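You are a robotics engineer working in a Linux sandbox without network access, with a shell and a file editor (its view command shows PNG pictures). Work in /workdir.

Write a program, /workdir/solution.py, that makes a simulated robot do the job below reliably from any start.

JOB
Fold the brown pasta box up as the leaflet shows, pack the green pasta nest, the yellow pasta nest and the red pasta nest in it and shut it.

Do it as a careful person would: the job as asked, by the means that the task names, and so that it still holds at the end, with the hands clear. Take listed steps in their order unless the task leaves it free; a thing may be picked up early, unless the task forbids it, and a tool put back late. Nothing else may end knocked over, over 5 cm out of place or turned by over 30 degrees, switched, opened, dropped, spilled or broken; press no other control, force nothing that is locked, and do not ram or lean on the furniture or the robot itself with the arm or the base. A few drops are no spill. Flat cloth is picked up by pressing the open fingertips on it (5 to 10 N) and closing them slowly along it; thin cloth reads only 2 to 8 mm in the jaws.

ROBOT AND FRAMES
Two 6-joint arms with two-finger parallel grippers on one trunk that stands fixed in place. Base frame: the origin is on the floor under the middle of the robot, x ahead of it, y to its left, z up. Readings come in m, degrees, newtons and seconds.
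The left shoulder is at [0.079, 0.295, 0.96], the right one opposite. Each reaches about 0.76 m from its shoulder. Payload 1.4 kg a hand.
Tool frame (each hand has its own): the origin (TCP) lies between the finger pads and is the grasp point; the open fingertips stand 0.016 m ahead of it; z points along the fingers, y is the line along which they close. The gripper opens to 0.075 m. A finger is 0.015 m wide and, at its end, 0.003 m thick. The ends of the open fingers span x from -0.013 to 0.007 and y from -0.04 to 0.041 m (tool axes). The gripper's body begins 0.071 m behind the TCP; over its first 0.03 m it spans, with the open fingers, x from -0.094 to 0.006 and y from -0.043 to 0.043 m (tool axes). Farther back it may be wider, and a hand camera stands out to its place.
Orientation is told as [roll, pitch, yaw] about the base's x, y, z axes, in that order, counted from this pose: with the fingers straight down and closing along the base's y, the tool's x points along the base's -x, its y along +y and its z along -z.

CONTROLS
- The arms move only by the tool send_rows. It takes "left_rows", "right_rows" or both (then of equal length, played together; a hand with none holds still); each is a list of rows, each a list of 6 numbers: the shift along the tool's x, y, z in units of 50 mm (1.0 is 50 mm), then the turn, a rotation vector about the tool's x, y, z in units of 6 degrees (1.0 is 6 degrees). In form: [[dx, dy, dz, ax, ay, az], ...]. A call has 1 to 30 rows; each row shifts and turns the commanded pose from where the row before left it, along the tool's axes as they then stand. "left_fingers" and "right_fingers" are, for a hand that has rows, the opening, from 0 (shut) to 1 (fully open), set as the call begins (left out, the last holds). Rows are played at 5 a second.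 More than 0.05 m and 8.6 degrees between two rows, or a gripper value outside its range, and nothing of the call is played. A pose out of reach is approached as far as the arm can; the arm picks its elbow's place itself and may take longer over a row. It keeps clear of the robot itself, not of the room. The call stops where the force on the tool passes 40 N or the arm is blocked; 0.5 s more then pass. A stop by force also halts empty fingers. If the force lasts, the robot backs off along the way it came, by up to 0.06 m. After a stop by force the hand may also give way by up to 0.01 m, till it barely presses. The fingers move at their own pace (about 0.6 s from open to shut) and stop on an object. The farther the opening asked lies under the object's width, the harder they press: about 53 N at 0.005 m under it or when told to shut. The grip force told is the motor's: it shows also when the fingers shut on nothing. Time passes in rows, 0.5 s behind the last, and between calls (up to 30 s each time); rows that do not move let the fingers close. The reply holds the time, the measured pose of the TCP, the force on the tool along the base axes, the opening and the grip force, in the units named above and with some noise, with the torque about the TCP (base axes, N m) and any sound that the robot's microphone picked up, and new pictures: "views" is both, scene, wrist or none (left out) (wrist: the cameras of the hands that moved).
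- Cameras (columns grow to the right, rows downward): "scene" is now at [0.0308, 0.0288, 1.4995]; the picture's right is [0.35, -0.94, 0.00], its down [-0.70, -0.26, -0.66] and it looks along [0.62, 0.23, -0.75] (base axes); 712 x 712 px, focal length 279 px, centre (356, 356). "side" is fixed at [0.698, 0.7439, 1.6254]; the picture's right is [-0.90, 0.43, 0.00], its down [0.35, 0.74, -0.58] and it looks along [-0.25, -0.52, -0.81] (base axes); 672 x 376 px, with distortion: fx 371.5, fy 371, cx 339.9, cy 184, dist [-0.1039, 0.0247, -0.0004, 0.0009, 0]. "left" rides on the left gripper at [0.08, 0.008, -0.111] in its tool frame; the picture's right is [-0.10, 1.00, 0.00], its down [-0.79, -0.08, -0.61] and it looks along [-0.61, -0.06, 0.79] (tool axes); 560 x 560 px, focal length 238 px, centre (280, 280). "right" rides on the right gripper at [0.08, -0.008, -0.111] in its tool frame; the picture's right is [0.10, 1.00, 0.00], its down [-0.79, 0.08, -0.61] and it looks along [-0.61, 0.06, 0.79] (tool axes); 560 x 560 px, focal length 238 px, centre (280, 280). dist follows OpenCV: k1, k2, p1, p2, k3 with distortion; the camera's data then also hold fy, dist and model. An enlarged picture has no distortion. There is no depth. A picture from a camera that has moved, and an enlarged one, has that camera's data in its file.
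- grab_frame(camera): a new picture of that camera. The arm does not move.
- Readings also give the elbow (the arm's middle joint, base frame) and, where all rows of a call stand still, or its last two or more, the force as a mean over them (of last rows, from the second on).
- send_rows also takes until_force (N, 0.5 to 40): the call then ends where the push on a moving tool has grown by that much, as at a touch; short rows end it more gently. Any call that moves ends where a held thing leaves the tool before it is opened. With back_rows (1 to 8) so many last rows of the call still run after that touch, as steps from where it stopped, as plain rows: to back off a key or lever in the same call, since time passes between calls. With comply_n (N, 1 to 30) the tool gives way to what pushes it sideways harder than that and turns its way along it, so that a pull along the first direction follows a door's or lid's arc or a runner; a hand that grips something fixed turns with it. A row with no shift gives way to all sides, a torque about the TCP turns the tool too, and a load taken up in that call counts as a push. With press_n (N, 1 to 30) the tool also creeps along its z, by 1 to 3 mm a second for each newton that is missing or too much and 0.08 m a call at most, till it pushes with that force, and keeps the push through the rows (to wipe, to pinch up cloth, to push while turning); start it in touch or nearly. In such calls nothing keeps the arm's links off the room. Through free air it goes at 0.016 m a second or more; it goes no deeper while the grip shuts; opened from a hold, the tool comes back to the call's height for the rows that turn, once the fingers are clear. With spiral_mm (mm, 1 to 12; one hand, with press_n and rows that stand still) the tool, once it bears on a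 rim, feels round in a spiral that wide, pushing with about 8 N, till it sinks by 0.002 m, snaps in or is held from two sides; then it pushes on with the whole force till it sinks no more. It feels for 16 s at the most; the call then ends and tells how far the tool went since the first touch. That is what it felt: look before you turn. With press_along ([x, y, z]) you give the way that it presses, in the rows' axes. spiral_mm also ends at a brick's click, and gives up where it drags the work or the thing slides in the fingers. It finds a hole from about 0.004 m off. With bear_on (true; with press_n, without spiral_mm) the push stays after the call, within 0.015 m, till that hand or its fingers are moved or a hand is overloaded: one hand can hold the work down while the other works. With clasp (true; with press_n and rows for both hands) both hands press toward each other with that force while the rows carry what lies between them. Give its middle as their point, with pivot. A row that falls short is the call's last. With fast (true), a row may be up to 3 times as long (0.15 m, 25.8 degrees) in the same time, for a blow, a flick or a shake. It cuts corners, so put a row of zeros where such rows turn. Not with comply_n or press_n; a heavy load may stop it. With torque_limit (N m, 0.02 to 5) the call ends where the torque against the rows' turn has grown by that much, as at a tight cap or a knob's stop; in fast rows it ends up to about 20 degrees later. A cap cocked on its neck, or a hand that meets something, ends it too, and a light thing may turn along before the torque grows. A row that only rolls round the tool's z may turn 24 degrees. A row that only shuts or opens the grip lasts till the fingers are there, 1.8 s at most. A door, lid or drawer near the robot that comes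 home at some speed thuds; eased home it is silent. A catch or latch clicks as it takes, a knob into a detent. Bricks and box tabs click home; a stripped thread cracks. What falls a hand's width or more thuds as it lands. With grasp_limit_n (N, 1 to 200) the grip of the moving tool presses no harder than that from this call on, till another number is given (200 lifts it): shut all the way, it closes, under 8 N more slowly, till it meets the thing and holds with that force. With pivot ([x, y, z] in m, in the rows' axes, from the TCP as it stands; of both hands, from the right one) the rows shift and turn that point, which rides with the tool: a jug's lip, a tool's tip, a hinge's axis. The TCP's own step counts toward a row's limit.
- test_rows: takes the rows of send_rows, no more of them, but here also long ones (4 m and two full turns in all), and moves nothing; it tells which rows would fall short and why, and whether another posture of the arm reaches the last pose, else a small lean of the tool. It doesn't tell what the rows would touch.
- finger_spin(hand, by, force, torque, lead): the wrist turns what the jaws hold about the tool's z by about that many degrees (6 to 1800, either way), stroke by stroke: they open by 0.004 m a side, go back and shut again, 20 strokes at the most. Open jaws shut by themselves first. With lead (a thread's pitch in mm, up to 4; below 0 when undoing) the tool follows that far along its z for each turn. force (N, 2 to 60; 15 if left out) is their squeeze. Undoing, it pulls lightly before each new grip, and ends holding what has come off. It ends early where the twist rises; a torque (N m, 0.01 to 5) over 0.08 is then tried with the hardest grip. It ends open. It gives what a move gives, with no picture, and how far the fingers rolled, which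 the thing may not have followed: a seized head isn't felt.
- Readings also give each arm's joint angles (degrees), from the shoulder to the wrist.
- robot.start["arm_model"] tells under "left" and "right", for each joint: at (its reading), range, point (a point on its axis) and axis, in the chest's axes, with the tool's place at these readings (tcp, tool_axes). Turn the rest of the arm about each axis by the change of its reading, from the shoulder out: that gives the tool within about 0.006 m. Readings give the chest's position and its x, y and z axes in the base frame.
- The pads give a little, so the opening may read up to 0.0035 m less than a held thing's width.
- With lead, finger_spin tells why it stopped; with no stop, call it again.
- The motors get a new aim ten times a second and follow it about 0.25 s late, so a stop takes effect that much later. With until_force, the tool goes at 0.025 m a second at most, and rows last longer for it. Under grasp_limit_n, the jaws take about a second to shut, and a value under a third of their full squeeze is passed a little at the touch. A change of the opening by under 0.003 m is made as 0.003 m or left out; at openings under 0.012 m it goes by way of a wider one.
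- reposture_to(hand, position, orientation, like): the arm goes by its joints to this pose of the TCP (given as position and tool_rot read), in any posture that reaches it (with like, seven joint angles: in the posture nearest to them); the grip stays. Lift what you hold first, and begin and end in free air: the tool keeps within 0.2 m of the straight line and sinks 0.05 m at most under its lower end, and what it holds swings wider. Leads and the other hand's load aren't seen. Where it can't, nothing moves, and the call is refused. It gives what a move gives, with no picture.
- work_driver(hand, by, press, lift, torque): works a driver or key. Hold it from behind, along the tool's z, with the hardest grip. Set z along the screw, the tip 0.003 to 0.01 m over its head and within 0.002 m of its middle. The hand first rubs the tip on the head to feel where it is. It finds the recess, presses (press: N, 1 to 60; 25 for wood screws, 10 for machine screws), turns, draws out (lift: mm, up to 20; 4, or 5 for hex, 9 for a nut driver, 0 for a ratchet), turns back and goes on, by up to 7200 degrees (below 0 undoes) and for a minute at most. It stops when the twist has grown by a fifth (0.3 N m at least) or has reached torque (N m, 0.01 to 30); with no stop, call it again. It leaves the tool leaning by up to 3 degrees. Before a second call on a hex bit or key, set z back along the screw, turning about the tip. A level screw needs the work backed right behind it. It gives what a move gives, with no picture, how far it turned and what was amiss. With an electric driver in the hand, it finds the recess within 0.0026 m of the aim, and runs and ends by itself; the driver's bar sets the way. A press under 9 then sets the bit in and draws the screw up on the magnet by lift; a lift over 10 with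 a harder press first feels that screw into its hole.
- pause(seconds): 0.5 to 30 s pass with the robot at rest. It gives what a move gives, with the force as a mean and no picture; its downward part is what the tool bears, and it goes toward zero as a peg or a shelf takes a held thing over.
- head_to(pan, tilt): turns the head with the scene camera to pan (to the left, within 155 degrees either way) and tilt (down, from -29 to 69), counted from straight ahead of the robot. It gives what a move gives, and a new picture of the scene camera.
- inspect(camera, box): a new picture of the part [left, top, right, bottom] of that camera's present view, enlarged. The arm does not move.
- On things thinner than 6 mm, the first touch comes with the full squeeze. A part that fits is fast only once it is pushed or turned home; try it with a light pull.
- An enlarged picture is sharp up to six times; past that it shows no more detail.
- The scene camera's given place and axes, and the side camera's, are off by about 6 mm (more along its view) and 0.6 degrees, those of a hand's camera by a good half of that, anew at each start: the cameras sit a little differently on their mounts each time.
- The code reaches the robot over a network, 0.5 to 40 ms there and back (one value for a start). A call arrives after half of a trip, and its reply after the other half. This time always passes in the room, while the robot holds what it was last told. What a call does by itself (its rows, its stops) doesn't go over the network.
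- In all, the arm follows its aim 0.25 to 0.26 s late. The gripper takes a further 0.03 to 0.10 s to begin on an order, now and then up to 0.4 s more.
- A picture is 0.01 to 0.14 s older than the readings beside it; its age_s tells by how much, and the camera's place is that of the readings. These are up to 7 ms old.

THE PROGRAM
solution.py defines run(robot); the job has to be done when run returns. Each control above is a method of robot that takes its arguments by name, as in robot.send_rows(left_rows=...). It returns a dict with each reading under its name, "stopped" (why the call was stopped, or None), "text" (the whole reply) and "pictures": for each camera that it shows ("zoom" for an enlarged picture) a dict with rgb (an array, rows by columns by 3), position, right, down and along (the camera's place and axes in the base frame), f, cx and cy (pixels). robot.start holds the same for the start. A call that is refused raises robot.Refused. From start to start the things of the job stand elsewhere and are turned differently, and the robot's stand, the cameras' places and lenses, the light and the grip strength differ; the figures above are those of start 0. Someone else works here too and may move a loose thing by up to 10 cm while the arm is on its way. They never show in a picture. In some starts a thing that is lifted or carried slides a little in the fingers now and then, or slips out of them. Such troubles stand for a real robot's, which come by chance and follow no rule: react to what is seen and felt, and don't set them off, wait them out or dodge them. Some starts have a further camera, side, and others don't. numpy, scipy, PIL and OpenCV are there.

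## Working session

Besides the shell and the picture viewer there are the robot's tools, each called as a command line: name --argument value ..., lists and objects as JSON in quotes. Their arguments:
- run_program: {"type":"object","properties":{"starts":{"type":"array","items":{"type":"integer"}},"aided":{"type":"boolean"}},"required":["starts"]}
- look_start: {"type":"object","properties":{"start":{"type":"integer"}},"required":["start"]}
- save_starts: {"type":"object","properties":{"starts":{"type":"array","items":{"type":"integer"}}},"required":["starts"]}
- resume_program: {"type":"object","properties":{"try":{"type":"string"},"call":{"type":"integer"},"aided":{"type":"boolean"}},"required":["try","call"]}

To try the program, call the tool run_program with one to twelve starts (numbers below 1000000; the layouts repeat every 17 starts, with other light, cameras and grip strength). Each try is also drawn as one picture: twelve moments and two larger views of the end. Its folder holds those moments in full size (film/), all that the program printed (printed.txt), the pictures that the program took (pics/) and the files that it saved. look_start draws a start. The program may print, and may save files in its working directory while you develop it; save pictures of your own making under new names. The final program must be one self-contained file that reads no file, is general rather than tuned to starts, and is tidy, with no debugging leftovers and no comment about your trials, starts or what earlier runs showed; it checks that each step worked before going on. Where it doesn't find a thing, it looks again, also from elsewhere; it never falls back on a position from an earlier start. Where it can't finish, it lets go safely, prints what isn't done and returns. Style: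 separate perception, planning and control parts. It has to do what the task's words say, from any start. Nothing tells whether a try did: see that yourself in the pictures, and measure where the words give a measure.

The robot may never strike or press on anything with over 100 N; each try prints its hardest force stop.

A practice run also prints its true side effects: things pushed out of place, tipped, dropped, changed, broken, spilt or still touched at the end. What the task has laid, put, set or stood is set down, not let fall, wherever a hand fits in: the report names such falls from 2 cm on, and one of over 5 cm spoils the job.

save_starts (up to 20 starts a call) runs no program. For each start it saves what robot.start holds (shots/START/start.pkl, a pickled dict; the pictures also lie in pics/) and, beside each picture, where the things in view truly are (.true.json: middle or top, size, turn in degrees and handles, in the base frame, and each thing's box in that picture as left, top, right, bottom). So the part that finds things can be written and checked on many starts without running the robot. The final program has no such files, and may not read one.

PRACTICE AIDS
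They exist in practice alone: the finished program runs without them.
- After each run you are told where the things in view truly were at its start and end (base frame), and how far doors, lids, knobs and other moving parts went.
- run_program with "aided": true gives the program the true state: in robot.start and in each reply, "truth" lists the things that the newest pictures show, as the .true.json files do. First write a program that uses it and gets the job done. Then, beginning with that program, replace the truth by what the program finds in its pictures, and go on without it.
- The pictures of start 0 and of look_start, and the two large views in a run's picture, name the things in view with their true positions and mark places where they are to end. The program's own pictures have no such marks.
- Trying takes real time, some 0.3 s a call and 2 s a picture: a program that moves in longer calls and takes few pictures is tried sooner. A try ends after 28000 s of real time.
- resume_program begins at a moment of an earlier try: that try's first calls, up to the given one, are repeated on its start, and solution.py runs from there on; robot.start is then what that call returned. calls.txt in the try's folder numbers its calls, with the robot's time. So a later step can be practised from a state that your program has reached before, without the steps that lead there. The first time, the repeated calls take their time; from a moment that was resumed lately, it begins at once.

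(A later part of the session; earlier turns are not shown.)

```bash
cd /workdir && cat src/f_steps.py src/g_rig.py
```

```text
# ======================================================================================
# Planning: the steps of the leaflet
# ======================================================================================
# Each function gives the ways to hold the box, then the ways to make each stroke that is still needed.
# A flat panel is first nudged up by friction on its edge. Then its crease is broken, and at last set by folding it
# far past its place, for it keeps only a little over half of its fold.

FRONT = ['front wall', 'wall top', 'inner wall']
LID = ['back wall', 'lid', 'flap']
LOCKED = dict.fromkeys(FRONT + ['left side', 'right side', 'left front ear', 'right front ear'], 90)
KEPT = 0.58
NUDGE_LEANS = {-14: 0, -7: 0.3, 0: 0.8}
BREAK_LEANS = {0: 0.4, 8: 0.1, 16: 0}
SET_LEANS = {0: 0.1, 8: 0, 16: 0}
NEST_PLACES = [(-46, -18), (46, -18), (0, 37)]


def bent(box, names, rows):
    return [box.folded(dict(zip(names, row))) for row in np.reshape(rows, (len(rows), -1))]


def edge_points(name, spread):
    panel = PANELS[name]
    edge = panel.crease + panel.outward * panel.length
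    return [(*(edge + panel.axis * along)[:2], abs(along) / 120) for along in (-spread, 0, spread)]


def stiff_crease_strokes(box, name, top, depth):
    """The strokes that fold a side or a wing to top."""
    now, lever, points, touched = box.angles[name], PANELS[name].length - 1, edge_points(name, 22), family(name)
    strokes = []
    if now < 6:
        angles = np.array([0, 0, 4, 8, 13, 18, 24, 30])
        lifts = np.r_[-6, (40 + 9 * angles[1:]) / lever]
        strokes.append(pushing(bent(box, [name], angles), name, points, 0, lifts, 17, NUDGE_LEANS, touched).meant('nudge', {name: 11}))
    if now < 33:
        angles = np.r_[max(now, 9), np.linspace(max(now, 9), 76, 7)]
        lifts = np.interp(angles - angles[0], [0, 19, 53, 67], [0, 390, 390, 280]) / lever
        inward = np.r_[0, np.interp(angles[1:], [10, 50, 76], [9.5, 6.5, 4])]
        strokes.append(pushing(bent(box, [name], angles), name, points, 5.5, lifts, inward, BREAK_LEANS, touched).meant('push', {name: 42}))
    angles = np.linspace(max(now, 42) - 7, top, 8)
    lifts = np.interp(angles - angles[0], [15, 55, 105], [0, 130, 200]) / (lever - depth)
    last = pushing(bent(box, [name], angles), name, points, depth, lifts, 0, SET_LEANS, touched)
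    return strokes + [last.meant('set', {name: max(now, KEPT * top - 2)})]


def side_ways(box, name, top):
    way = PANELS[name].outward[0]
    spots = [(-way * x, y, abs(x - 10) / 150) for x in (-10, 20, 50) for y in (-45, 0, 45)]
    return pressing(bent(box, [name], [0, top]), 'base', spots, -24 * Z), *stiff_crease_strokes(box, name, top, 15)


def ear_ways(box, name, top):
    now, panel = box.angles[name], PANELS[name]
    way, end = np.sign(panel.crease[:2])
    upright, point = box.folded({panel.parent: 88}), (way * 100, end * 115)
    spots = [(x, y, 0) for x in (-45, 0, 45) for y in (-40, 0, 40)] + [(x, -end * y, 0.1) for x in (-45, 0, 45) for y in (110, 160)]
    strokes = []
    if now < 33:
        angles = np.linspace(0, 80, 7)
        forces = np.interp(angles, [0, 25, 60, 80], [0, 3, 3, 1])
        strokes.append(sweeping(bent(upright, [name], angles), name, point, 16, forces, 4).meant('push', {name: 40}))
    angles = np.linspace(max(now, 45) - 5, top, 9)
    forces = np.interp(angles - angles[0], [0, 35, 115], [0, 1, 2.5])
    strokes.append(sweeping(bent(upright, [name], angles), name, point, 19, forces, 10).meant('set', {name: KEPT * top}))
    return pressing(bent(box, [name], [0, top]), 'base', spots, -12 * Z), *strokes


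def front_ways(box):
    now, points, strokes = [box.angles[name] for name in FRONT], edge_points('inner wall', 15), []
    if now[0] + now[1] / 2 < 8:
        shapes = [(0, 0, 0), (0, 0, 0), (2, 2, 1), (4, 3, 2), (8, 6, 3), (14, 11, 6), (22, 17, 9), (31, 23, 11), (41, 28, 12)]
        nudge = pushing(bent(box, FRONT, shapes), 'inner wall', points, 0, [-6, 1, 1.3, 1.6, 2.2, 3, 4, 5, 5.5],
                        [13, 13, 13, 13, 12, 10, 8, 5, 2], NUDGE_LEANS, FRONT)
        now = [15, 10, 0]
        strokes.append(nudge.meant('nudge', zip(FRONT, now)))
    shapes = [now] + [(wall, max(now[1], min(25, now[1] + (wall - now[0]) / 2)), max(now[2], 5)) for wall in np.linspace(now[0], 92, 7)]
    push = pushing(bent(box, FRONT, shapes), 'inner wall', points, 10, [0, 0, 1.5, 2.5, 2.5, 2.5, 2, 2], 0, {16: 0.1, 24: 0}, FRONT)
    spots = [(x, y, abs(x) / 150) for x in (-30, 0, 30) for y in (30, 50)]
    return pressing(bent(box, FRONT[:1], [0, 90]), 'base', spots, -24 * Z), *strokes, push.meant('push', zip(FRONT, (50, 15, 2)))


def roll_ways(box):
    wall, top, inner = (box.angles[name] for name in FRONT)
    shapes = [(wall, top, inner), (max(wall, 72), max(top, 25), inner), (86, max(top, 42), max(inner, 5)), (90, max(top, 56), max(inner, 6)),
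              (89, 70, 10), (89, 86, 14), (88, 82, 28), (89, 80, 42), (90, 80, 56)]
    forces = -np.array([0, 0, 1, 2, 3, 4, 6, 6, 4])[:, None] * Z
    roll = rolling(bent(box, FRONT, shapes), 'inner wall', -170, forces, 62)
    spots = [(x, y, abs(x) / 150) for x in (-30, 0, 30) for y in (50, 100, 140)]
    return pressing(bent(box, FRONT, [(50, 0, 0), (90, 90, 0)]), 'base', spots, -14 * Z), roll.meant('roll', LOCKED)


def click_ways(box):
    press = pressing([box], 'base', [(0, -73, 0)], -25 * Z)
    press.tools[..., 2, 3] += WALL + 2
    press.touched = FRONT
    return None, press.meant('click', LOCKED)


def lid_hold(box, name, top, spots, force):
    """Ways to lay the lid flat and hold it there."""
    boxes = bent(box, LID[:2], np.outer([1, 0.5, 0], [box.angles[each] for each in LID[:2]]))
    return pressing(boxes + [boxes[-1].folded({name: top})], 'lid', spots, -force * Z)


def wing_ways(box, name, top):
    way = PANELS[name].outward[0]
    spots = [(-way * x, y, abs(x - 10) / 150) for x in (-10, 20, 50) for y in (160, 195, 230)]
    return lid_hold(box, name, top, spots, 24), *stiff_crease_strokes(box.folded({'back wall': 0, 'lid': 0}), name, top, 10)


def flap_ways(box, top):
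    """The flap is nudged if it is flat, and else folded to top."""
    flat, now, points = box.folded({'back wall': 0, 'lid': 0}), box.angles['flap'], edge_points('flap', 35)
    if now < 11:
        stroke = pushing(bent(flat, ['flap'], [0, 0, 4, 8, 15, 24, 33, 42]), 'flap', points, 0, [-6, 1, 1.3, 1.7, 2.6, 3.7, 4.7, 5.3],
                         [14, 14, 14, 14, 14, 13, 12, 10], NUDGE_LEANS, ['flap']).meant('nudge', {'flap': 20})
    else:
        stroke = pushing(bent(flat, ['flap'], np.r_[now, np.linspace(now, top, 7)]), 'flap', points, 7, [0, 0, 2, 4, 4.5, 4, 3, 3],
                         [0, 4, 4, 3, 2, 0, 0, 0], BREAK_LEANS, ['flap']).meant('push', {'flap': 52})
    spots = [(x, y, abs(x) / 150 + (205 - y) / 200) for x in (-35, 0, 35) for y in (160, 180, 205)]
    return lid_hold(box, 'flap', 100, spots, 20), stroke


def base_hold(box):
    spots = [(x, y, abs(x) / 150) for x in (-60, -30, 0, 30, 60) for y in (-40, -25)]
    return pressing([box, box.folded({'back wall': 88, 'lid': 27})], 'base', spots, -16 * Z)


def back_ways(box, manner):
    """The back wall is raised, with the lid, by a finger under the flap's edge."""
    wall, lid, flap = (box.angles[name] for name in LID)
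    # back wall, lid, how much more the flap bends, and the fingers' lean
    if flap < 35:
        rows = [(5, 3, 2, 33), (11, 8, 4, 37), (19, 15, 6, 40), (28, 24, 8, 41), (38, 32, 8, 41), (50, 32, 8, 40), (62, 30, 8, 38),
                (75, 28, 8, 35), (88, 26, 8, 32)]
    else:
        rows = [(12, 4, 5, 36), (24, 6, 5, 41), (36, 8, 5, 41), (48, 10, 5, 41), (59, 12, 5, 40), (70, 14, 5, 38), (80, 17, 5, 35),
                (90, 22, 5, 32)]
    rows = np.array([(wall, lid, 0, 30)] + [row for row in rows if row[0] + row[1] > wall + lid + 5]) + [0, 0, flap, 0]
    boxes, path, forces = bent(box, LID, rows[:, :3]), [], []
    for shape, lean in zip(boxes, rows[:, 3]):
        frame, fingers = inverse(box.frame) @ shape.panel('flap'), np.array([0, -sind(lean), -cosd(lean)])
        path.append((place(frame, (0, 308.5, 0)) + 9 * (fingers if fingers @ frame[:3, 2] < 0 else -frame[:3, 1]))[1:])
        forces.append(0.6 * unit([-path[-1][1], path[-1][0] - 76.5]))
    lift = tracing(boxes, path, rows[:, 3], forces, -1, family('back wall'), (-30, 0, 30))
    return base_hold(box), lift.meant(manner, zip(LID, (40, 6)))


def lay_ways(box):
    spots = [(x, y, abs(x) / 100 + (y - 170) / 200) for x in (-30, 0, 30) for y in (170, 190, 220)]
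    shapes = np.outer(np.linspace(1, 0, 5), [box.angles[name] for name in LID[:2]])
    return base_hold(box), pressing(bent(box, LID[:2], shapes), 'lid', spots, -4 * Z).meant('lay', zip(LID, (3, 3)))


def packing_ways(box, foot):
    """The free place that is farthest from the robot is filled first, so that the hand need not reach over a nest."""
    free = [place(box.frame, (*spot, CARD)) for spot in NEST_PLACES
            if all(np.linalg.norm(np.subtract(spot, taken)) > 2 * NEST_RADIUS + 3 for taken in box.nests.values())]
    if not free:
        raise Trouble('no place is left in the box')
    ends = [(*end, 1.2 * rank) for rank, end in enumerate(sorted(free, key=lambda end: -np.hypot(*end[:2])))]
    return None, carrying(box, foot, ends, box.frame[2, 3] + WALL + 16, (0, 12, 20, 27, 34, 40, 46)).meant('carry')


def fetching_ways(box, foot, ends, short):
    return None, carrying(box, foot, ends, foot[2] + 14, (27, 34, 40, 46, 50, 53, 56, 58), short).meant('carry')


def shutting_ways(box):
    """One open hand lays the lid over. The other backs the front wall, and then tucks the flap in behind it."""
    wall, lid, flap = (box.angles[name] for name in LID)
    # back wall, lid, how far up the lid the leading fingertip lies, its force and the fingers' lean
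    rows = np.array([(wall - 4, lid - 3, 100, 0, 50), (56, 8, 90, 1, 46), (70, 10, 80, 1.5, 42), (82, 13, 72, 2, 40), (90, 20, 68, 3, 38),
                     (90, 34, 66, 4, 37), (90, 48, 65, 5, 36), (90, 64, 63, 4.5, 35), (90, 69, 62, 6, 35), (90, 74, 61, 11, 35),
                     (90, 80, 60, 16, 34), (90, 86, 60, 16, 31), (90, 90, 60, 12, 28)])
    rows[1:, :2] = np.maximum(rows[1:, :2], rows[0, :2])
    boxes = [shape.folded({'flap': max(flap, 100 * (shape.angles['lid'] > 65))}) for shape in bent(box, LID[:2], rows[:, :2])]
    frames = inverse(box.frame) @ np.array([shape.panel('lid') for shape in boxes])
    path = place(frames, PANELS['lid'].crease * Y) + frames[:, :3, 1] * rows[:, 2:3]
    push = tracing(boxes, path[:, 1:], rows[:, 4], frames[:, 1:3, 2] * rows[:, 3:4], -1, family('back wall'), spins=(-90, 90))
    leading = np.sign(push.tools[:, 0, :3, 1] @ -box.frame[:3, 1])[:, None] * FULL_GAP / 2 * Y
    push.tools, push.spots, push.gap = push.tools @ pose(-leading)[:, None], push.spots + leading, FULL_GAP
    back = tracing(bent(box, LID[:2], [(90, 30), (90, 50), (90, 64)]), [(-79, 35)] * 3, [0] * 3, [(1.5, 0)] * 3, 1, FRONT,
                   extras={8: 0.2, 16: 0.1, 24: 0, 32: 0, 40: 0.1}, spins=range(-135, 136, 45))
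    rows = np.array([(62, flap - 2, 0), (62, max(flap, 66), 1), (62, max(flap, 80), 2), (62, 95, 3.5), (63, 108, 4.5), (67, 108, 4.5),
                     (69, 107, 4.5), (69, 107, 4.5)])
    boxes = bent(box.folded({'back wall': 90}), LID[1:], rows[:, :2])
    path = [place(inverse(box.frame) @ shape.panel('flap'), (0, 308.5, 0))[1:] - [0, 7] for shape in boxes]
    tuck = tracing(boxes, path, [0] * 8, rows[:, 2:] * [1, 0], 1, FRONT + LID, extras={0: 0, 5: 0.05, 10: 0.4},
                   spins=(-100, -90, -80, 80, 90, 100))
    return push.meant('shut', zip(LID, (90, 90, 90))), back, tuck


def moving_ways(box, moved):
    """Ways to bring the box to another place: by a standing wall, or else with a finger on the blank."""
    boxes = [box.at(between(box.frame, moved.frame, share)) for share in np.linspace(0, 1, 5)]
    ways = [pinching(boxes, name, CARD).meant('lug') for name in ('left side', 'right side') if box.angles[name] > 60]
    if box.angles['inner wall'] > 75:
        ways.append(pinching(boxes, 'front wall', 9.2).meant('lug'))
    if not ways and np.allclose(box.frame[:3, :3], moved.frame[:3, :3]):
        spots = [(x, y, np.hypot(x, y - 50) / 100) for x in (-30, 0, 30) for y in (20, 50, 80)]
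        ways.append(pressing(boxes, 'base', spots, -6 * Z + 3.5 * unit(moved.frame[:3, 3] - box.frame[:3, 3])).meant('slide'))
    return ways


# ======================================================================================
# Control: the motors
# ======================================================================================

FAST, STEADY, SLOW = 35.0, 12.0, 4.0


class Rig:
    """Moves the arms along paths of motor angles and keeps track of what they were told."""

    def __init__(self, robot):
        self.robot, self.reply = robot, robot.start
        self.arms = {hand: Arm(robot.start, hand) for hand in HANDS}
        self.clicks = 0
        self.aims = {hand: self.read(hand) for hand in HANDS}

    def read(self, hand):
        return self.arms[hand].read_joints(self.reply)

    def joints(self, hand):
        return self.arms[hand].true_joints(self.read(hand), self.aims[hand])

    def tool(self, hand):
        return self.arms[hand].tool(self.joints(hand))

    def gap(self, hand):
        return self.reply[hand + '_finger_gap'] * 1000

    def outline(self, hand):
        return np.vstack([self.arms[hand].outline(q, self.gap(hand)) for q in (self.joints(hand), self.aims[hand])])

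    def wait(self, seconds):
        self.reply = self.robot.pause(seconds=seconds)

    def push(self, hand, spot):
        return self.arms[hand].push(self.read(hand), self.aims[hand], spot)

    def _rows(self, paths, pace):
        """The hands' aims, in step with each other and about pace mm apart."""
        count = max(len(aims) for aims in paths.values())
        share = np.linspace(0, 1, 4 * count + 21)
        fine, cost = {}, 1e-9
        for hand, aims in paths.items():
            aims = np.vstack([self.aims[hand], aims])
            fine[hand] = resample(share, np.linspace(0, 1, len(aims)), aims)
            tools = self.arms[hand].chain.forward(fine[hand])
            steps = untwist(inverse(tools[:-1]) @ tools[1:])
            cost = np.maximum(cost, np.linalg.norm(steps[:, :3], axis=1) / pace)
            cost = np.maximum(cost, np.degrees(np.linalg.norm(steps[:, 3:], axis=1)) / min(7.5, 0.5 * pace))
        cost = np.r_[0, np.cumsum(cost)]
        marks = np.linspace(0, cost[-1], int(np.ceil(cost[-1])) + 1)[1:]
        return {hand: resample(marks, cost, aims) for hand, aims in fine.items()}

    def play(self, paths, pace=STEADY, gaps=None, rest=0, **options):
        """Sends each hand in paths along its aims. Tells whether they ran to the end."""
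        paths = self._rows({hand: np.atleast_2d(aims) for hand, aims in paths.items()}, pace)
        count = max(len(aims) for aims in paths.values()) + rest
        paths = {hand: aims[np.minimum(np.arange(count), len(aims) - 1)] for hand, aims in paths.items()}
        for first in range(0, count, 30):
            call = dict(options)
            for hand, aims in paths.items():
                tools = self.arms[hand].chain.forward(np.vstack([self.aims[hand], aims[first:first + 30]]))
                steps = untwist(inverse(tools[:-1]) @ tools[1:])
                call[hand + '_rows'] = (steps / np.r_[[50] * 3, [np.radians(6)] * 3]).tolist()
                if gaps and hand in gaps:
                    call[hand + '_fingers'] = float(np.clip(gaps[hand] / FULL_GAP, 0, 1))
            self.reply = self.robot.send_rows(**call)
            self.clicks += self.reply['text'].count('click')
            if self.reply['stopped'] or 'out of reach' in self.reply['text']:
                for hand in (HANDS if self.reply['stopped'] else paths):
                    self.aims[hand] = self.read(hand)
                return False
            for hand, aims in paths.items():
                self.aims[hand] = aims[first:first + 30][-1]
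        return True
```

```bash
cd /workdir && cat src/h_hands.py src/i_job.py
```

```text
# ======================================================================================
# Control: the strokes
# ======================================================================================

class Hands(Rig):
    """Makes the planned strokes, and the free moves between them, round the box as it is thought to be."""

    def __init__(self, robot):
        super().__init__(robot)
        self.planner = self.box = None
        self.sink = -1.0

    # Free moves

    def go(self, paths, pace=STEADY, gaps=None, **options):
        if not self.play(paths, pace, gaps, **options):
            raise Mishap(self.reply['stopped'] or 'a pose is out of reach')

    def jaws(self, hand, gap, force=200, rest=2):
        self.play({hand: self.aims[hand]}, gaps={hand: gap}, rest=rest, grasp_limit_n=force)

    def shift(self, hand, by, pace=STEADY):
        """Takes the load off the hand and moves it straight on."""
        arm, q = self.arms[hand], self.joints(hand)
        self.go({hand: arm.aim(np.array([q, arm.solve(pose(by) @ arm.tool(q))]))}, pace)

    def way(self, hand, goal, gap, beside):
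        way = self.planner.route(hand, self.joints(hand), goal, max(gap, self.gap(hand)), self.box, beside)
        if way is None:
            raise Mishap(f'the {hand} hand finds no way')
        return way

    def travel(self, hand, goal, gap):
        way = self.way(hand, goal, gap, self.outline(other(hand)))
        self.go({hand: self.arms[hand].aim(way[1:])}, FAST, {hand: gap}, grasp_limit_n=200)

    def approach(self, stroke, by, gap=None):
        self.travel(stroke.hand, stroke.arm.solve(pose(by) @ stroke.tools[0]), gap or stroke.gap)

    def park(self):
        """Takes both arms out of the head's view, at the same time if they keep well apart."""
        away = [hand for hand in HANDS if np.abs(self.joints(hand) - Arm.REST).max() > 0.05]
        away.sort(key=lambda hand: -self.tool(hand)[2, 3])
        ways, shares = {}, np.linspace(0, 1, 25)
        for hand in away:
            beside = self.arms[other(hand)].outline(Arm.REST, FULL_GAP) if ways else self.outline(other(hand))
            ways[hand] = self.way(hand, Arm.REST, 0, beside)
        swept = [self.arms[hand].outline(resample(shares, np.linspace(0, 1, len(way)), way), FULL_GAP) for hand, way in ways.items()]
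        together = len(swept) == 2 and min(map(apart, *swept)) > 15
        for hands in [away] if together else [[hand] for hand in away]:
            self.go({hand: self.arms[hand].aim(ways[hand][1:]) for hand in hands}, FAST)

    def withdraw(self):
        """Lets go of the card and lifts both hands off it, whatever they were at."""
        for hand in HANDS:
            arm, tool = self.arms[hand], self.tool(hand)
            if place(tool, TIP * Z)[2] < self.planner.table.height + 150:
                if 1.5 < self.gap(hand) < 60:
                    self.jaws(hand, self.gap(hand) + 12)
                self.play({hand: arm.aim(np.array([arm.solve(pose(by) @ tool) for by in (4 * Z, 25 * Z - 30 * tool[:3, 2])]))})

    # Strokes of one hand while the other holds the box

    def perform(self, plan, check):
        """Makes the strokes of a plan. The check is called just before the first touch."""
        first, *works = plan
        getattr(self, '_' + first.manner)(first, *works, check=check)

    def _hold(self, hold, *works, check):
        box, self.sink = self.box, -1.0
        self.approach(hold, 10 * Z)
        check()
        self.go({hold.hand: np.vstack([hold.aims(0), hold.aims()[-1]])}, 8)
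        for work in works:
            self.box = work.boxes[0]
            getattr(self, '_' + work.manner)(work, hold)
            self.box, box = self.box.folded(work.after), box.folded(work.after)
        self.go({hold.hand: np.vstack([hold.aims(0)[-1], hold.aims(0, 12 * Z)[::-1]])})
        self.box = box

    def along(self, work, hold, steps, pace, load=1.0, shift=(0, 0, 0)):
        """Plays steps of a stroke, while the holding hand leans against its push."""
        steps = list(steps)
        against = 0.7 * load * work.forces[steps] * [1, 1, 0]
        self.go({work.hand: work.aims(load, shift + self.sink * Z)[steps],
                 hold.hand: hold.arm.aim(hold.joints[[-1] * len(steps)], hold.forces[-1] - against, hold.spot)}, pace)

    def _nudge(self, work, hold):
        """Sets the fingertips on the table, against the panel's edge, and lifts that by friction till it no longer slips."""
        hand, arm, out, last = work.hand, work.arm, work.entry, len(work.tools) - 1
        lowest = foremost(work.tools[:1, :3, :3], -Z)[0]
        for _ in range(5):
            self.approach(work, 12 * out + 12 * Z)
            self.go({hand: arm.aim(arm.solve(pose(11 * out) @ work.tools[0]), -9 * Z, work.spot)}, SLOW)
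            self.sink = np.clip(place(self.tool(hand), lowest)[2] - self.box.frame[2, 3], -7, 5)
            self.go({hand: arm.aim(arm.solve(pose(self.sink * Z) @ work.tools[0]), -4 * Z - 8 * out, work.spot)}, SLOW)
            self.along(work, hold, [0], 8)
            start = place(self.tool(hand), work.spot)
            self.along(work, hold, range(1, last + 1), 6)
            slip = (work.points[-1] - work.points[0] - place(self.tool(hand), work.spot) + start) @ out
            self.along(work, hold, [last], STEADY, 0, 12 * out)
            if slip < 15:
                return
        raise Mishap('the fingers slip off the edge')

    def _push(self, work, hold, dwell=0):
        count = len(work.tools)
        self.approach(work, 12 * work.entry + (self.sink + 3) * Z)
        self.along(work, hold, [0], 6, 0, 6 * work.entry)
        self.along(work, hold, range(count), 9 if dwell else 7)
        if dwell:
            self.wait(dwell)
        steps = np.arange(count - 2, count // 3 - 1, -1)
        self.along(work, hold, steps, 14, 0, np.linspace(12, 0, count)[:, None] * work.entry)

    def _set(self, work, hold):
        self._push(work, hold, 4)

    def _lay(self, work, hold):
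        self.approach(work, 12 * Z)
        self.go({work.hand: work.aims()})
        self.wait(4)
        self.go({work.hand: work.aims(0, 8 * Z)[:1:-1]})

    def _roll(self, work, hold):
        """Rolls the inner wall over the ears, easing off now and then so that they slip in, and squeezes it home."""
        hand, arm, frame = work.hand, work.arm, self.box.frame
        self.approach(work, 10 * work.entry + 5 * Z)
        self.along(work, hold, range(6), 6)
        for _ in range(3):
            for steps in ([4], [5], [4], [5], [6, 7]):
                self.along(work, hold, steps, 6)
            if place(self.tool(hand), work.spot)[2] < frame[2, 3] + 33:
                break
        else:
            self.along(work, hold, [5, 4, 3, 2, 1], STEADY, 0)
            raise Mishap('the inner wall sticks')
        self.jaws(hand, 28)
        tool = self.tool(hand)
        lowest = foremost(tool[None, :3, :3], -Z)[0] * [1, 0, 1]
        foot = place(frame, (place(inverse(frame) @ tool, lowest)[0], -64, CARD))
        self.go({hand: arm.aim(arm.solve(held_at(foot, tool[:3, :3], lowest)), -6 * Z, lowest)}, SLOW)
        self.jaws(hand, 0, 45, 8)
        self.jaws(hand, 30)
        self.shift(hand, 70 * Z)

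    # Strokes of one hand alone

    def _click(self, stroke, check):
        self.approach(stroke, 10 * Z)
        check()
        for load in (0.3, 1, 1.25):
            self.go({stroke.hand: stroke.aims(load)}, SLOW, rest=2)
            if self.clicks >= 2:
                break
        self.shift(stroke.hand, 20 * Z)
        self.box = self.box.folded(stroke.after)

    def _slide(self, stroke, check):
        self.approach(stroke, 10 * Z)
        check()
        self.go({stroke.hand: np.vstack([stroke.aims(0)[0], stroke.aims()])}, 8)
        self.shift(stroke.hand, 14 * Z)
        self.box = stroke.boxes[-1]

    def _lug(self, stroke, check):
        hand = stroke.hand
        self.approach(stroke, -35 * stroke.tools[0, :3, 2])
        check()
        self.go({hand: stroke.aims()[0]})
        self.jaws(hand, 0, 12, 5)
        self.go({hand: stroke.aims()})
        self.box = stroke.boxes[-1]
        self.jaws(hand, stroke.gap)
        self.shift(hand, -40 * stroke.tools[-1, :3, 2])

    def _carry(self, stroke, check):
        """The check tells by how much the nest stands off its place, as the hand's own camera sees it."""
        hand = stroke.hand
        self.approach(stroke, 40 * Z, FULL_GAP)
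        shifts = np.outer(np.arange(len(stroke.tools)) < 2, check(hand))
        aims = stroke.aims(1, shifts)
        self.go({hand: aims[[1, 0]]}, 8)
        self.jaws(hand, 0, 6, 8)
        if not self.holds_nest(hand):
            self.jaws(hand, FULL_GAP)
            raise Mishap('the fingers have missed the nest')
        if self.play({hand: aims[1:-1]}, 16):
            self.set_down(stroke, stroke.tools[-1])
        elif self.holds_nest(hand):
            self.go({hand: aims[1]})
            self.set_down(stroke, pose(shifts[0]) @ stroke.tools[0])

    def holds_nest(self, hand):
        return abs(self.gap(hand) - 2 * NEST_RADIUS) < 12

    def set_down(self, stroke, tool):
        hand, arm = stroke.hand, stroke.arm
        above, low, down = arm.solve(pose(np.outer((45, 8, 0), Z)) @ tool)
        self.play({hand: np.array([arm.aim(low), arm.aim(down, -1.5 * Z, stroke.spot)])}, 6)
        self.jaws(hand, stroke.gap, rest=3)
        self.go({hand: arm.aim(np.array([low, above]))})

    # A stroke of both hands

    def _shut(self, push, back, tuck, check):
        """One hand lays the lid over and holds it just ajar, while the other tucks the flap in. Then it presses the lid home."""
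        self.approach(back, 12 * back.entry)
        check()
        self.go({back.hand: back.aims(0)[0]}, SLOW)
        self.approach(push, 10 * push.entry - 5 * Z)
        self.go({push.hand: push.aims()[:8], back.hand: back.aims()[[0] * 8]}, 10)
        self.box = tuck.boxes[0]
        self.approach(tuck, 12 * tuck.entry)
        for step, pushed in enumerate((7, 7, 7, 7, 7, 8, 9, 10)):
            self.go({tuck.hand: tuck.aims()[step], push.hand: push.aims()[pushed]}, 6)
        self.go({push.hand: push.aims()[11]}, SLOW)
        self.shift(tuck.hand, 30 * tuck.entry + 5 * Z)
        self.go({push.hand: push.aims()[12]}, SLOW)
        self.go({push.hand: push.arm.aim(push.joints[-1], -18 * Z, push.spot)}, SLOW, rest=15)
        self.shift(push.hand, 60 * Z + 30 * push.entry)
        self.box = self.box.folded(push.after)


# ======================================================================================
# The job
# ======================================================================================

SIDES = ['left side', 'right side']
EARS = {'left front ear': (152, 76), 'right front ear': (152, 76), 'left back ear': (160, 88), 'right back ear': (160, 88)}
WINGS = ['left wing', 'right wing']


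class Job:
    """Goes through the leaflet, and looks at the result of each step before the next."""

    def __init__(self, robot):
        self.hands = Hands(robot)
        self.eyes = Eyes(self.hands)
        self.table, self.quality, self.loose = None, 0.0, {}

    @property
    def box(self):
        return self.hands.box

    def angle(self, name):
        return self.box.angles[name]

    def steps(self):
        step = functools.partial
        return [('finding the blank', self.prepare),
                *((f'the {name}', step(self.fold, name, side_ways, 140, 72, 140)) for name in SIDES),
                *((f'the {name}', step(self.fold, name, ear_ways, *EARS[name], 172)) for name in EARS),
                ('the front wall', self.front_wall),
                ('the back wall', self.crease_back_wall),
                *((f'the {name}', step(self.fold, name, wing_ways, 157, 87, 170)) for name in WINGS),
                ('the flap', self.flap),
                ('raising the lid', self.raise_lid),
                *((f'packing the {colour} nest', step(self.pack, colour)) for colour in NEST_HUES),
                ('shutting the lid', self.shut)]

    # Looking

    def prepare(self):
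        """Finds the blank, the table and the nests, and how far the arms truly stand from their readings."""
        hands, eyes = self.hands, self.eyes
        hands.go({hand: Arm.REST for hand in HANDS}, FAST)
        for _ in range(3):
            head, hands.box = eyes.find_blank()
            self.chart_table()
            sightings = []
            for hand in HANDS:
                for q in hands.planner.lookouts(hand, self.box, 8, hands.outline(other(hand))):
                    hands.travel(hand, q, FULL_GAP)
                    sightings.append(Sighting(eyes.from_hand(hand), hands.arms[hand], hands.read(hand), hands.aims[hand]))
                hands.park()
            if agreement(eyes.zoom(self.box.rim(), 45), Box(head.view.frame @ head.relative))[0] > 0.6 * head.quality:
                hands.box, eyes.error = survey(hands.arms, head, sightings, self.box)
                self.quality = head.quality
                self.chart_table()
                self.look_for_nests()
                return
        raise Trouble('the blank does not lie still')

    def chart_table(self):
        self.table = Table(self.eyes.whole(), self.box)
        self.hands.planner = Planner(self.hands.arms, self.table)

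    def look(self, worked=()):
        self.hands.park()
        self.hands.box, self.quality = self.eyes.find_box(self.box, worked)

    def look_for_nests(self):
        hints = [(place(block.frame, (*block.outline.mean(0), 0)), np.ptp(block.outline, axis=0).max() / 2 + 50) for block in self.table.low[:1]]
        hints += [(self.box.frame[:3, 3], 130)] * (self.angle('inner wall') > 45)
        found = self.eyes.find_nests(self.table, self.box, hints)
        packed = {colour: place(inverse(self.box.frame), foot)[:2] for colour, foot in found.items() if in_box(self.box, foot)}
        self.hands.box = self.box.holding(packed)
        self.loose = {colour: foot for colour, foot in found.items() if colour not in packed}
        self.mind_nests()

    def mind_nests(self, but=None):
        self.hands.planner = Planner(self.hands.arms, self.table, [foot for colour, foot in self.loose.items() if colour != but])

    def check_box(self):
        if agreement(self.eyes.zoom(self.box.rim(), 24), self.box)[0] < 0.5 * self.quality:
            raise Mishap('the box is not where it was')

    def check_nest(self, colour, hand):
        """How far the nest stands from where it was seen before."""
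        foot = self.loose[colour]
        seen = nests_in(self.eyes.from_hand(hand), self.table, self.box, foot, 70).get(colour)
        if seen is None or np.linalg.norm(seen - foot) > 12:
            raise Mishap(f'the {colour} nest is not where it was')
        return seen - foot

    # Working

    def attempt(self, plan, worked=(), check=None):
        """Makes the strokes of a plan as far as they go, and looks at what has come of them."""
        try:
            self.hands.perform(plan, check or self.check_box)
            self.hands.park()
        except Mishap:
            self.hands.withdraw()
        self.look(worked)

    def arrange(self, ways):
        """A plan for the ways, after the box has been moved to where the arms can carry one out."""
        for _ in range(5):
            found = self.hands.planner.placing(self.box, ways)
            if found is None:
                break
            _, move, plan = found
            if move is None:
                return plan
            self.attempt([move])
        raise Trouble('the arms cannot get at it')

    def work(self, ways, worked, **values):
        self.attempt(self.arrange(functools.partial(ways, **values)), worked)

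    def until(self, done, ways, worked, **values):
        for _ in range(4):
            if not done():
                self.work(ways, worked, **values)
        if not done():
            raise Trouble('it does not stay folded')

    def fold(self, name, ways, top, least, limit):
        """Folds a panel to top, and farther up to the limit, till it keeps the least angle."""
        parent = PANELS[name].parent
        worked = [(parent, name)] if parent in SIDES else [tuple(LID[:2]), (name,)] if parent == 'lid' else [(name,)]
        for _ in range(5):
            if self.angle(name) >= least:
                return
            self.work(ways, worked, name=name, top=top)
            if self.angle(name) > 60:
                top = min(top + max(least + 3 - self.angle(name), 0) / KEPT, limit)
        if self.angle(name) < least - 4:
            raise Trouble('it does not stay folded')

    def front_wall(self):
        worked = [tuple(FRONT[:2]), tuple(FRONT[1:])]
        for _ in range(4):
            for name in SIDES:
                if self.angle(name) < 76:
                    self.work(side_ways, [(name,)], name=name, top=104)
            self.until(lambda: self.angle('front wall') > 35, front_ways, worked)
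            self.work(roll_ways, worked + [(name,) for name in SIDES])
            if sum(map(self.angle, FRONT)) > 250:
                return self.until(lambda: self.hands.clicks >= 2, click_ways, [])
        raise Trouble('the inner wall does not go down')

    def crease_back_wall(self):
        """Folds the back wall up and lays it back, so that the wings and the flap can be folded against the table."""
        worked = [tuple(LID[:2]), ('flap',)]
        self.until(lambda: self.angle('flap') > 12, flap_ways, [('flap',)], top=112)
        self.until(lambda: self.angle('back wall') > 25, back_ways, worked, manner='push')
        self.until(lambda: self.angle('back wall') < 15, lay_ways, worked)

    def flap(self):
        self.until(lambda: self.angle('flap') > 44, flap_ways, [tuple(LID[:2]), ('flap',)], top=112)

    def raise_lid(self):
        self.until(lambda: self.angle('back wall') > 34, back_ways, [tuple(LID[:2])], manner='set')

    def pack(self, colour):
        for _ in range(7):
            if colour in self.box.nests:
                return
            if colour in self.loose:
                self.attempt(self.plan_carry(colour), check=functools.partial(self.check_nest, colour))
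            self.look_for_nests()
        raise Trouble('the nest is not in the box')

    def plan_carry(self, colour):
        """A plan that packs the nest, or first brings it nearer."""
        self.mind_nests(but=colour)
        planner, foot = self.hands.planner, self.loose[colour]
        packing = functools.partial(packing_ways, foot=foot)
        plan = planner.plan(self.box, packing)
        if planner.remoteness(foot) < 600 or plan and plan[0].cost < 2.5:
            return self.arrange(packing)
        ends = planner.depots(foot, self.box)
        for short in (0, 5, 9):
            if plan := ends and planner.plan(self.box, functools.partial(fetching_ways, foot=foot, ends=ends, short=short)):
                return plan
        raise Trouble('the nest is out of reach')

    def shut(self):
        self.until(lambda: self.angle('back wall') + self.angle('lid') > 172, shutting_ways, [tuple(LID[:2]), ('flap',)])

    def let_go(self):
        if self.table is not None:
            self.hands.withdraw()
            with contextlib.suppress(Mishap):
                self.hands.park()


def run(robot):
    job = Job(robot)
    steps = job.steps()
    for done, (_, step) in enumerate(steps):
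        try:
            step()
        except (Trouble, Mishap, robot.Refused) as trouble:
            job.let_go()
            print(f'Stopped, as {trouble}. Not done:', ', '.join(name for name, _ in steps[done:]))
            return
    print('The nests are packed and the box is shut.')
```

```bash
cd /workdir && cat src/d_y_eyes.py dev/harness.py mk.sh; sed -n 150,244p src/d_vision.py
```

```text
# ======================================================================================
# Perception: where to look
# ======================================================================================

HEAD_POSES = [(3, 56), (40, 56), (-35, 56), (3, 35)]


class Eyes:
    """Takes the pictures, with the cameras' true poses as far as they are known."""

    def __init__(self, rig):
        self.rig, self.error, self.picture = rig, np.zeros(6), None

    def _from_head(self, picture):
        return View(picture, camera_pose(picture) @ twist(self.error), np.vstack([self.rig.outline(hand) for hand in HANDS]))

    def turn(self, pan, tilt):
        self.rig.reply = self.rig.robot.head_to(pan=pan, tilt=tilt)
        self.picture = self.rig.reply['pictures']['scene']

    def whole(self):
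        """What the head saw when it was last turned."""
        return self._from_head(self.picture)

    def zoom(self, points, margin):
        """A new picture from the head, enlarged to the points and a margin round them."""
        pixels = self.whole().project(np.vstack([points + margin * way for way in (X, Y, -X, -Y)]))
        size = np.array(self.picture['rgb'].shape[1::-1])
        half = np.clip(np.ptp(pixels, axis=0).max() / 2, size.min() / 12, size.min() / 2)
        middle = np.clip((pixels.min(0) + pixels.max(0)) / 2, half, size - half)
        part = np.r_[middle - half, middle + half].round().astype(int).tolist()
        return self._from_head(self.rig.robot.inspect(camera='scene', box=part)['pictures']['zoom'])

    def from_hand(self, hand):
        rig = self.rig
        picture = rig.robot.grab_frame(camera=hand)['pictures'][hand]
        fingers = carry(rig.tool(hand), hand_balls(rig.gap(hand))[:-6])
        return View(picture, rig.arms[hand].eye(rig.read(hand), rig.aims[hand]), fingers)

    def sight_blank(self, box):
        """A close look at the flat blank, which lies about where the box does."""
        sighting = Sighting(self.zoom(box.rim(), 45))
        guesses = [box] + search_place(sighting.view, box, 24, 6, 3, 2)
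        return sighting, sighting.fit(guesses, (20, 20, 12, 1.2, 1.2, 5), [(9, 6, 4, 2.5, 1.5, 1.2), (4, 2.5, 1.5, 1.2)])

    def find_blank(self):
        """Looks for the flat blank on a table in front of the robot, and leaves the head turned toward it."""
        for height, (pan, tilt) in itertools.product((750, 700, 800), HEAD_POSES):
            self.turn(pan, tilt)
            view = self.whole()
            guesses = search_place(view, Box(pose(rotate(turn(Z, pan), (420, 50, height)))), 280, 180, 14)
            box = max((refine(view, guess, (20, 20, 6, 0.6, 0.6, 5))[0] for guess in guesses), key=lambda fit: likeness(view, fit))
            sighting, box = self.sight_blank(box)
            if sighting.quality > 0.2:
                return sighting, box.at(level(box.frame))
        raise Trouble('the blank is not to be seen')

    def find_box(self, box, worked):
        """The box, looked for where it is expected and then ever farther round, and how well the picture agrees."""
        for shift, swivel in ((24, 8), (130, 35), (260, 180)):
            found = follow(view := self.zoom(box.rim(), shift), box, worked, shift, swivel)
            if shift > 24:
                found = follow(view := self.zoom(found.rim(), 24), found, worked)
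            if (quality := agreement(view, found)[0]) > 0.2:
                return found.at(level(found.frame, box.frame[2, 3])), quality
        raise Trouble('the box is not to be seen')

    def find_nests(self, table, box, hints):
        """The feet of the nests by colour, looked for round the hints and then all over the table."""
        tiles = [np.array([ahead, aside, table.height]) for ahead in (350, 650) for aside in (-50, 250, -350)]
        found = {}
        for centre, reach in hints + [(tile, 200) for tile in tiles]:
            view = self.zoom(centre[None], reach)
            found = nests_in(view, table, box, centre, reach) | found
            if len(found) == len(NEST_HUES):
                break
        return found


# ---------------------------------------------------------------- development harness
import pickle,time,traceback,os
np.set_printoptions(precision=1, suppress=True, linewidth=170)
_log=open('log.txt','w')
def log(*a): print(*a,file=_log,flush=True)
SHORT={'left side':'L','right side':'R','left front ear':'lf','right front ear':'rf','left back ear':'lb','right back ear':'rb','front wall':'F','wall top':'T','inner wall':'I','back wall':'B','lid':'D','flap':'P','left wing':'lw','right wing':'rw'}
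TRUE={'lid flap':'flap','left lid wing':'left wing','right lid wing':'right wing'}
def yaw(f): return np.degrees(np.arctan2(f[1,0],f[0,0]))
def fmt(v,k=0): return ','.join(f'{x:.{k}f}' for x in v)
def show(a): return ' '.join(f'{k}={a[n]:.0f}' for n,k in SHORT.items() if abs(a.get(n,0))>0.5)
class Dev:
    truth=False; calls=0; angles={}; frame=None; tilt=0; nests={}; map=np.eye(4); looks=[]; job=None; step=0; t=0; spots={}; said=''
class Proxy:
    def __init__(s,robot): s.r=robot; s.start=robot.start; s.Refused=robot.Refused; s.note(robot.start)
    def note(s,r):
        Dev.t=r.get('t',Dev.t)
        for t in r.get('truth',[]):
            n=t['name'][16:]; n=TRUE.get(n,n)
            if t['name']=='brown pasta box': Dev.frame=pose([t['centre'][0]*1000,t['centre'][1]*1000,750],turn(Z,t['yaw'])); Dev.tilt=t['tilt']
            elif t['name'].startswith('brown pasta box') and n in PANELS: Dev.angles[n]=t['now']
            elif t['name'].endswith('pasta nest'): Dev.nests[t['name'].split()[0]]=np.r_[np.array(t['centre'])*1000-12*Z,t['tilt']]
    def __getattr__(s,name):
        def call(**k):
            Dev.calls+=1; r=getattr(s.r,name)(**k); s.note(r)
            for l in r['text'].split('\n'):
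                if 'heard' in l or 'out of reach' in l: log('   !!',l[:120])
            if r.get('stopped'): log('   STOP',Dev.calls,str(r['stopped'])[:90])
            return r
        return call
def true_box(box): return box if Dev.frame is None else Box(Dev.map@Dev.frame,dict(Dev.angles),box.nests)
def wrap(cls,name):
    def deco(f):
        old=getattr(cls,name); setattr(cls,name,lambda s,*a,**k:f(s,lambda:old(s,*a,**k),*a,**k))
    return deco
@wrap(Rig,'play')
def _(s,old,paths,pace=STEADY,gaps=None,**k):
    ok=old()
    if pace<FAST and s.box is not None:
        b=true_box(s.box); out=[]
        for h in paths:
            spot=Dev.spots.get(h,TIP*Z); out.append(f"{h[0]} {fmt(place(inverse(b.frame)@s.tool(h),spot))} F{fmt(b.frame[:3,:3].T@s.push(h,spot))}"+(f" g{s.gap(h):.0f}" if s.gap(h)>1.5 else ''))
        now=show(Dev.angles).split()+([f'@{fmt(b.frame[:2,3])},{yaw(b.frame):.0f}']+[f'tilt{Dev.tilt}']*(Dev.tilt>0) if Dev.frame is not None else [])
        log('     .',Dev.calls,' | '.join(out),'||',' '.join(x for x in now if x not in Dev.said)); Dev.said=now
    return ok
for _n in ('_nudge','_push','_roll','_lay','_click','_lug','_carry','_slide'):
    @wrap(Hands,_n)
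    def _(s,old,k,*a,**kw):
        Dev.spots[k.hand]=k.spot; log('    ',k.manner); return old()
@wrap(Hands,'perform')
def _(s,old,plan,check):
    for k in plan[::-1]: Dev.spots[k.hand]=k.spot
    d=lambda k:f"{k.manner}:{k.hand[0]}{k.cost:.1f} z({fmt((s.box.frame[:3,:3].T@k.tools[0,:3,2])*100)})"
    log('  PLAN',' '.join(map(d,plan)),*([fmt(plan[0].boxes[-1].frame[:2,3]),round(yaw(plan[0].boxes[-1].frame))] if plan[0].manner in('lug','slide') else []))
    try: return old()
    except Mishap as e: log('  MISHAP',e); raise
@wrap(Hands,'withdraw')
def _(s,old): log('  withdraw'); old()
def record(kind,view,*a): Dev.looks.append((kind,Dev.calls,view.frame,view.f,view.centre,np.packbits(view.open),*a))
@wrap(Eyes,'zoom')
def _(s,old,*a): Dev.view=old(); return Dev.view
@wrap(Eyes,'from_hand')
def _(s,old,*a): Dev.view=old(); return Dev.view
@wrap(Eyes,'find_box')
def _(s,old,box,worked):
    t=time.process_time()
    try: found,q=old()
    except Trouble:
        if not Dev.truth: raise
        found,q=box,0.3; log('  LOST')
    tb=true_box(found); pack=lambda b:(b.frame,b.angles,b.nests); record('box',Dev.view,pack(box),worked,pack(tb),pack(found))
    e=inverse(tb.frame)@found.frame; bad={n:found.angles[n]-tb.angles[n] for n in SHORT if abs(found.angles[n]-tb.angles[n])>2.5}
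    log(f'  LOOK #{Dev.calls} t={Dev.t:.0f} q={q:.2f} @{fmt(found.frame[:2,3])},{yaw(found.frame):.0f} err {fmt(e[:2,3],1)},{yaw(e):.1f} [{show(bad)}] cpu {time.process_time()-t:.0f}:',show(tb.angles))
    if Dev.truth: found=tb if np.linalg.norm(e[:2,3])>4 or abs(yaw(e))>2 else tb.at(found.frame)
    return found,q
@wrap(Job,'check_box')
def _(s,old):
    try: old()
    finally: log(f'    check {agreement(Dev.view,s.box)[0]:.2f}/{s.quality:.2f}')
@wrap(Job,'check_nest')
def _(s,old,colour,hand):
    try: d=old(); log('    nest off',d); return d
    finally: record('nest',Dev.view,colour,s.loose[colour],{c:place(Dev.map,p[:3]) for c,p in Dev.nests.items()})
@wrap(Job,'look_for_nests')
def _(s,old):
    if Dev.step==0 and Dev.frame is not None: Dev.map=s.box.frame@inverse(Dev.frame)
    old(); all_=s.loose|{c:place(s.box.frame,(*p,CARD)) for c,p in s.box.nests.items()}
    log(f'  NESTS #{Dev.calls}',*[f"{c} {fmt(s.box.nests.get(c,p))}"+(f" err {fmt(p-place(Dev.map,Dev.nests[c][:3]))}"+(f" tilt{Dev.nests[c][3]}" if Dev.nests[c][3] else '') if c in Dev.nests else '')+';' for c,p in all_.items()])
    checkpoint(s)
@wrap(Job,'look')
def _(s,old,*a): old(); checkpoint(s)
def plain(b): return dict(vars(b))
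def checkpoint(j):
    h=j.hands; os.makedirs('ck',exist_ok=True)
    pickle.dump(dict(step=Dev.step,map=Dev.map,arms={n:(a.offsets,a.shift,a.mount) for n,a in h.arms.items()},start=Dev.start,aims=h.aims,clicks=h.clicks,box=(h.box.frame,h.box.angles,h.box.nests),
        eyes=(j.eyes.error,{k:(v if k!='rgb' else np.broadcast_to(np.zeros(3,'u1'),v.shape)[:,:,:0]) for k,v in j.eyes.picture.items()}),table=(j.table.height,plain(j.table.top),[plain(b) for b in j.table.tall],[plain(b) for b in j.table.low]),
        job={k:v for k,v in vars(j).items() if k not in('hands','eyes','table')}),open(f'ck/{Dev.calls}.pkl','wb'))
    pickle.dump(Dev.looks,open('looks.pkl','wb'))
def make(cls,d): o=cls.__new__(cls); vars(o).update(d); return o
def restore(p,path):
    c=pickle.load(open(path,'rb')); now=p.start; p.start=Dev.start=c['start']; j=Job(p); h=j.hands; h.reply=now
    for n,a in h.arms.items(): a.offsets,a.shift,a.mount=c['arms'][n]
    h.aims,h.clicks,h.box=c['aims'],c['clicks'],Box(*c['box']); j.eyes.error,j.eyes.picture=c['eyes']; vars(j).update(c['job'])
    t=c['table']; j.table=make(Table,dict(height=t[0],top=make(Block,t[1]),tall=[make(Block,b) for b in t[2]],low=[make(Block,b) for b in t[3]])); j.mind_nests()
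    Dev.map,Dev.step,Dev.calls=c['map'],c['step'],int(os.path.basename(path)[:-4])
    if 'left_position' not in now: h.reply=p.pause(seconds=0.5)
    return j
def develop(robot,truth=True,resume=None,first=None,last=99,extra=None):
    Dev.truth=truth; p=Proxy(robot)
    if resume: j=restore(p,resume)
    else:
        Dev.start={k:v for k,v in robot.start.items() if k not in('pictures','truth')}|{'pictures':{h:{k:v for k,v in robot.start['pictures'][h].items() if k!='rgb'} for h in HANDS}}; j=Job(p)
    Dev.job=j
    try:
        for i,(name,step) in enumerate(j.steps()):
            if (Dev.step if first is None else first)<=i<=last:
                Dev.step=i; log(f'== {i} {name} t={Dev.t:.0f}'); step()
        if extra: extra(j)
        log('DONE',f't={Dev.t:.0f} cpu={time.process_time():.0f}')
    except (Trouble,Mishap) as e: log('TROUBLE',e); j.let_go()
    except Exception: log('CRASH',traceback.format_exc()[-900:])
    pickle.dump(Dev.looks,open('looks.pkl','wb'))
#!/bin/bash
# usage: mk.sh 'arguments of develop'   |   mk.sh final
cd /workdir
if [ "$1" = final ]; then cat src/[a-y]_*.py > solution.py; else (cat src/[a-y]_*.py dev/harness.py ${2:+dev/$2}; echo "def run(robot): develop(robot,$1)") > solution.py; fi
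python -m py_compile solution.py && wc -l solution.py
def search_place(view, box, shift, swivel, step, count=3):
    """The likeliest places for the box within a shift and a swivel, tried step mm apart."""
    _, middles, halves = OUTLINE.seen(view, box)
    some = np.random.default_rng(0).permutation(len(middles))[:260]
    centre = middles.mean(0) * [1, 1, 0] if len(middles) else box.frame[:3, 3]
    slack = int(np.clip(0.7 * step * view.f / np.linalg.norm(centre + box.frame[2, 3] * Z - view.frame[:3, 3]), 1, 12))
    ahead, aside = grid(*[np.arange(-(shift // step), shift // step + 1) * step] * 2)
    shifts = np.c_[ahead, aside, 0 * ahead][np.hypot(ahead, aside) <= shift]
    found = []
    for angle in np.linspace(-swivel, swivel, 2 * int(np.ceil(3 * swivel / step)) + 1):
        turned = swing(centre, Z, angle)
        points, half = (place(turned, middles[some]) + shifts[:, None]).astype('f4'), halves[some] @ turned[:3, :3].T
        scores = view.support(points - half, points + half, slack).sum(1)
        found.append((scores.max(), angle, pose(shifts[scores.argmax()]) @ turned @ box.frame))
    chosen = []
    for _, angle, frame in sorted(found, key=lambda entry: -entry[0]):
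        if all(abs(angle - taken) > step for taken, _ in chosen):
            chosen.append((angle, frame))
    return [box.at(frame) for _, frame in chosen[:count]]


def refine(view, box, loose, widths=(4, 2.5, 1.5, 1.2), bends=None):
    """Draws the box's edges onto those of the picture.

    The box may move by about loose (mm and degrees, along and about its axes) and its creases by about bends.
    Gives the box and how sure its pose is, as an information matrix.
    """
    bends = bends or {}
    columns = [NAMES.index(name) for name in bends]
    spread = np.r_[loose[:3], np.radians([*loose[3:], *bends.values()])]
    moved, normal = np.zeros(len(spread)), np.zeros((len(spread),) * 2)
    stacked = view.edges.reshape(-1, view.edges.shape[2])
    for width in widths:
        panels, middles, halves = OUTLINE.seen(view, box)
        if len(middles) < 10:
            break
        rates = view.rates(middles)
        runs = 2 * rotate(rates, halves)
        across = unit(runs[:, ::-1] * [1, -1])
        offsets = np.arange(-3 * width - 2, 3 * width + 2.1, 0.5)
        probes = (view.project(middles)[:, None] + offsets[:, None] * across[:, None]).astype('f4')
        rows = np.clip(probes[..., 1], 0, len(view.rgb) - 1) + (way_of(runs) * len(view.rgb))[:, None].astype('f4')
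        profiles = cv2.remap(stacked, probes[..., 0], rows, cv2.INTER_LINEAR) ** 2 * view.open[view.cells(probes)]
        pulls = (across[:, None] @ rates)[:, 0]
        slopes = [pulls @ box.frame[:3, :3], np.cross(middles - box.frame[:3, 3], pulls) @ box.frame[:3, :3]]
        for column in columns:
            frame, panel = box.panel(NAMES[column]), PANELS[NAMES[column]]
            levers = np.cross(middles - place(frame, panel.crease), pulls) @ rotate(frame[:3, :3], panel.axis)
            slopes.append((levers * OUTLINE.carried[panels, column])[:, None])
        slopes, step = np.hstack(slopes), np.zeros(len(spread))
        for _ in range(6):
            weights = profiles * np.exp(-0.5 * ((offsets - (slopes @ step)[:, None]) / width) ** 2)
            mass = weights.sum(1) + 1e-9
            trust = mass / (mass + 0.25) * np.minimum(np.linalg.norm(runs, axis=1) / 12, 1) / width ** 2
            normal = (slopes.T * trust) @ slopes
            step = np.linalg.solve(normal + np.diag(spread ** -2), (slopes.T * trust) @ (weights @ offsets / mass) - moved / spread ** 2)
        moved += step
        angles = {name: box.angles[name] + change for name, change in zip(bends, np.degrees(step[6:]))}
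        box = box.at(box.frame @ twist(step[:6])).folded(angles)
    return box, normal[:6, :6]


def search_angles(view, box, names, count=4):
    """The likeliest shapes for the box as a crease is folded, or a crease and the next one."""
    flat, angles = box.folded(dict.fromkeys(names, 0)), np.arange(0, 121, 2.0)
    mine = np.flatnonzero(OUTLINE.carried[OUTLINE.panels, NAMES.index(names[0])])
    mine = np.random.default_rng(0).permutation(mine)[:200]
    middles, halves = (part[mine] for part in OUTLINE.placed(flat))
    ends = np.stack([middles - halves, middles + halves])
    for name in reversed(names):
        frame, panel = flat.panel(name), PANELS[name]
        moves = swing(place(frame, panel.crease), rotate(frame[:3, :3], panel.axis), angles)
        moved = place(moves, ends.reshape(-1, 3)).reshape(-1, *ends.shape)
        ends = np.where(OUTLINE.carried[OUTLINE.panels[mine], NAMES.index(name), None], moved, ends)
    scores = view.support(ends[..., 0, :, :], ends[..., 1, :, :], 2 * len(names)).sum(-1)
    peaks = np.argwhere(scores == maximum_filter(scores, 7))
    return [box.folded(dict(zip(names, angles[peak]))) for peak in sorted(peaks, key=lambda peak: -scores[tuple(peak)])[:count]]


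ON_TABLE = (8, 8, 0.5, 0.2, 0.2, 3)
PINNED = (0.3, 0.3, 0.3, 0.1, 0.1, 0.1)


def follow(view, box, worked, shift=24, swivel=8):
    """Finds a box that is about as expected, but for the worked creases, which are given in chains of one or two."""
    def fitted(guesses, loose, bends, doubt=0.0):
        fits = [refine(view, guess, loose, (3, 2, 1.3), bends)[0] for guess in guesses]
        return max(fits, key=lambda fit: likeness(view, fit) - doubt * sum(abs(fit.angles[name] - box.angles[name]) for name in bends))

    box = fitted([box] + search_place(view, box, shift, swivel, max(3, shift / 14), 2), ON_TABLE, {})
    for names in worked:
        box = fitted([box] + search_angles(view, box, names), PINNED, dict.fromkeys(names, 4), 1.0)
    height = box.frame[2, 3]
    box = fitted([box], ON_TABLE, {name: 2.5 for name in NAMES if box.angles[name] != 0})
    return box.at(level(box.frame, height))
```

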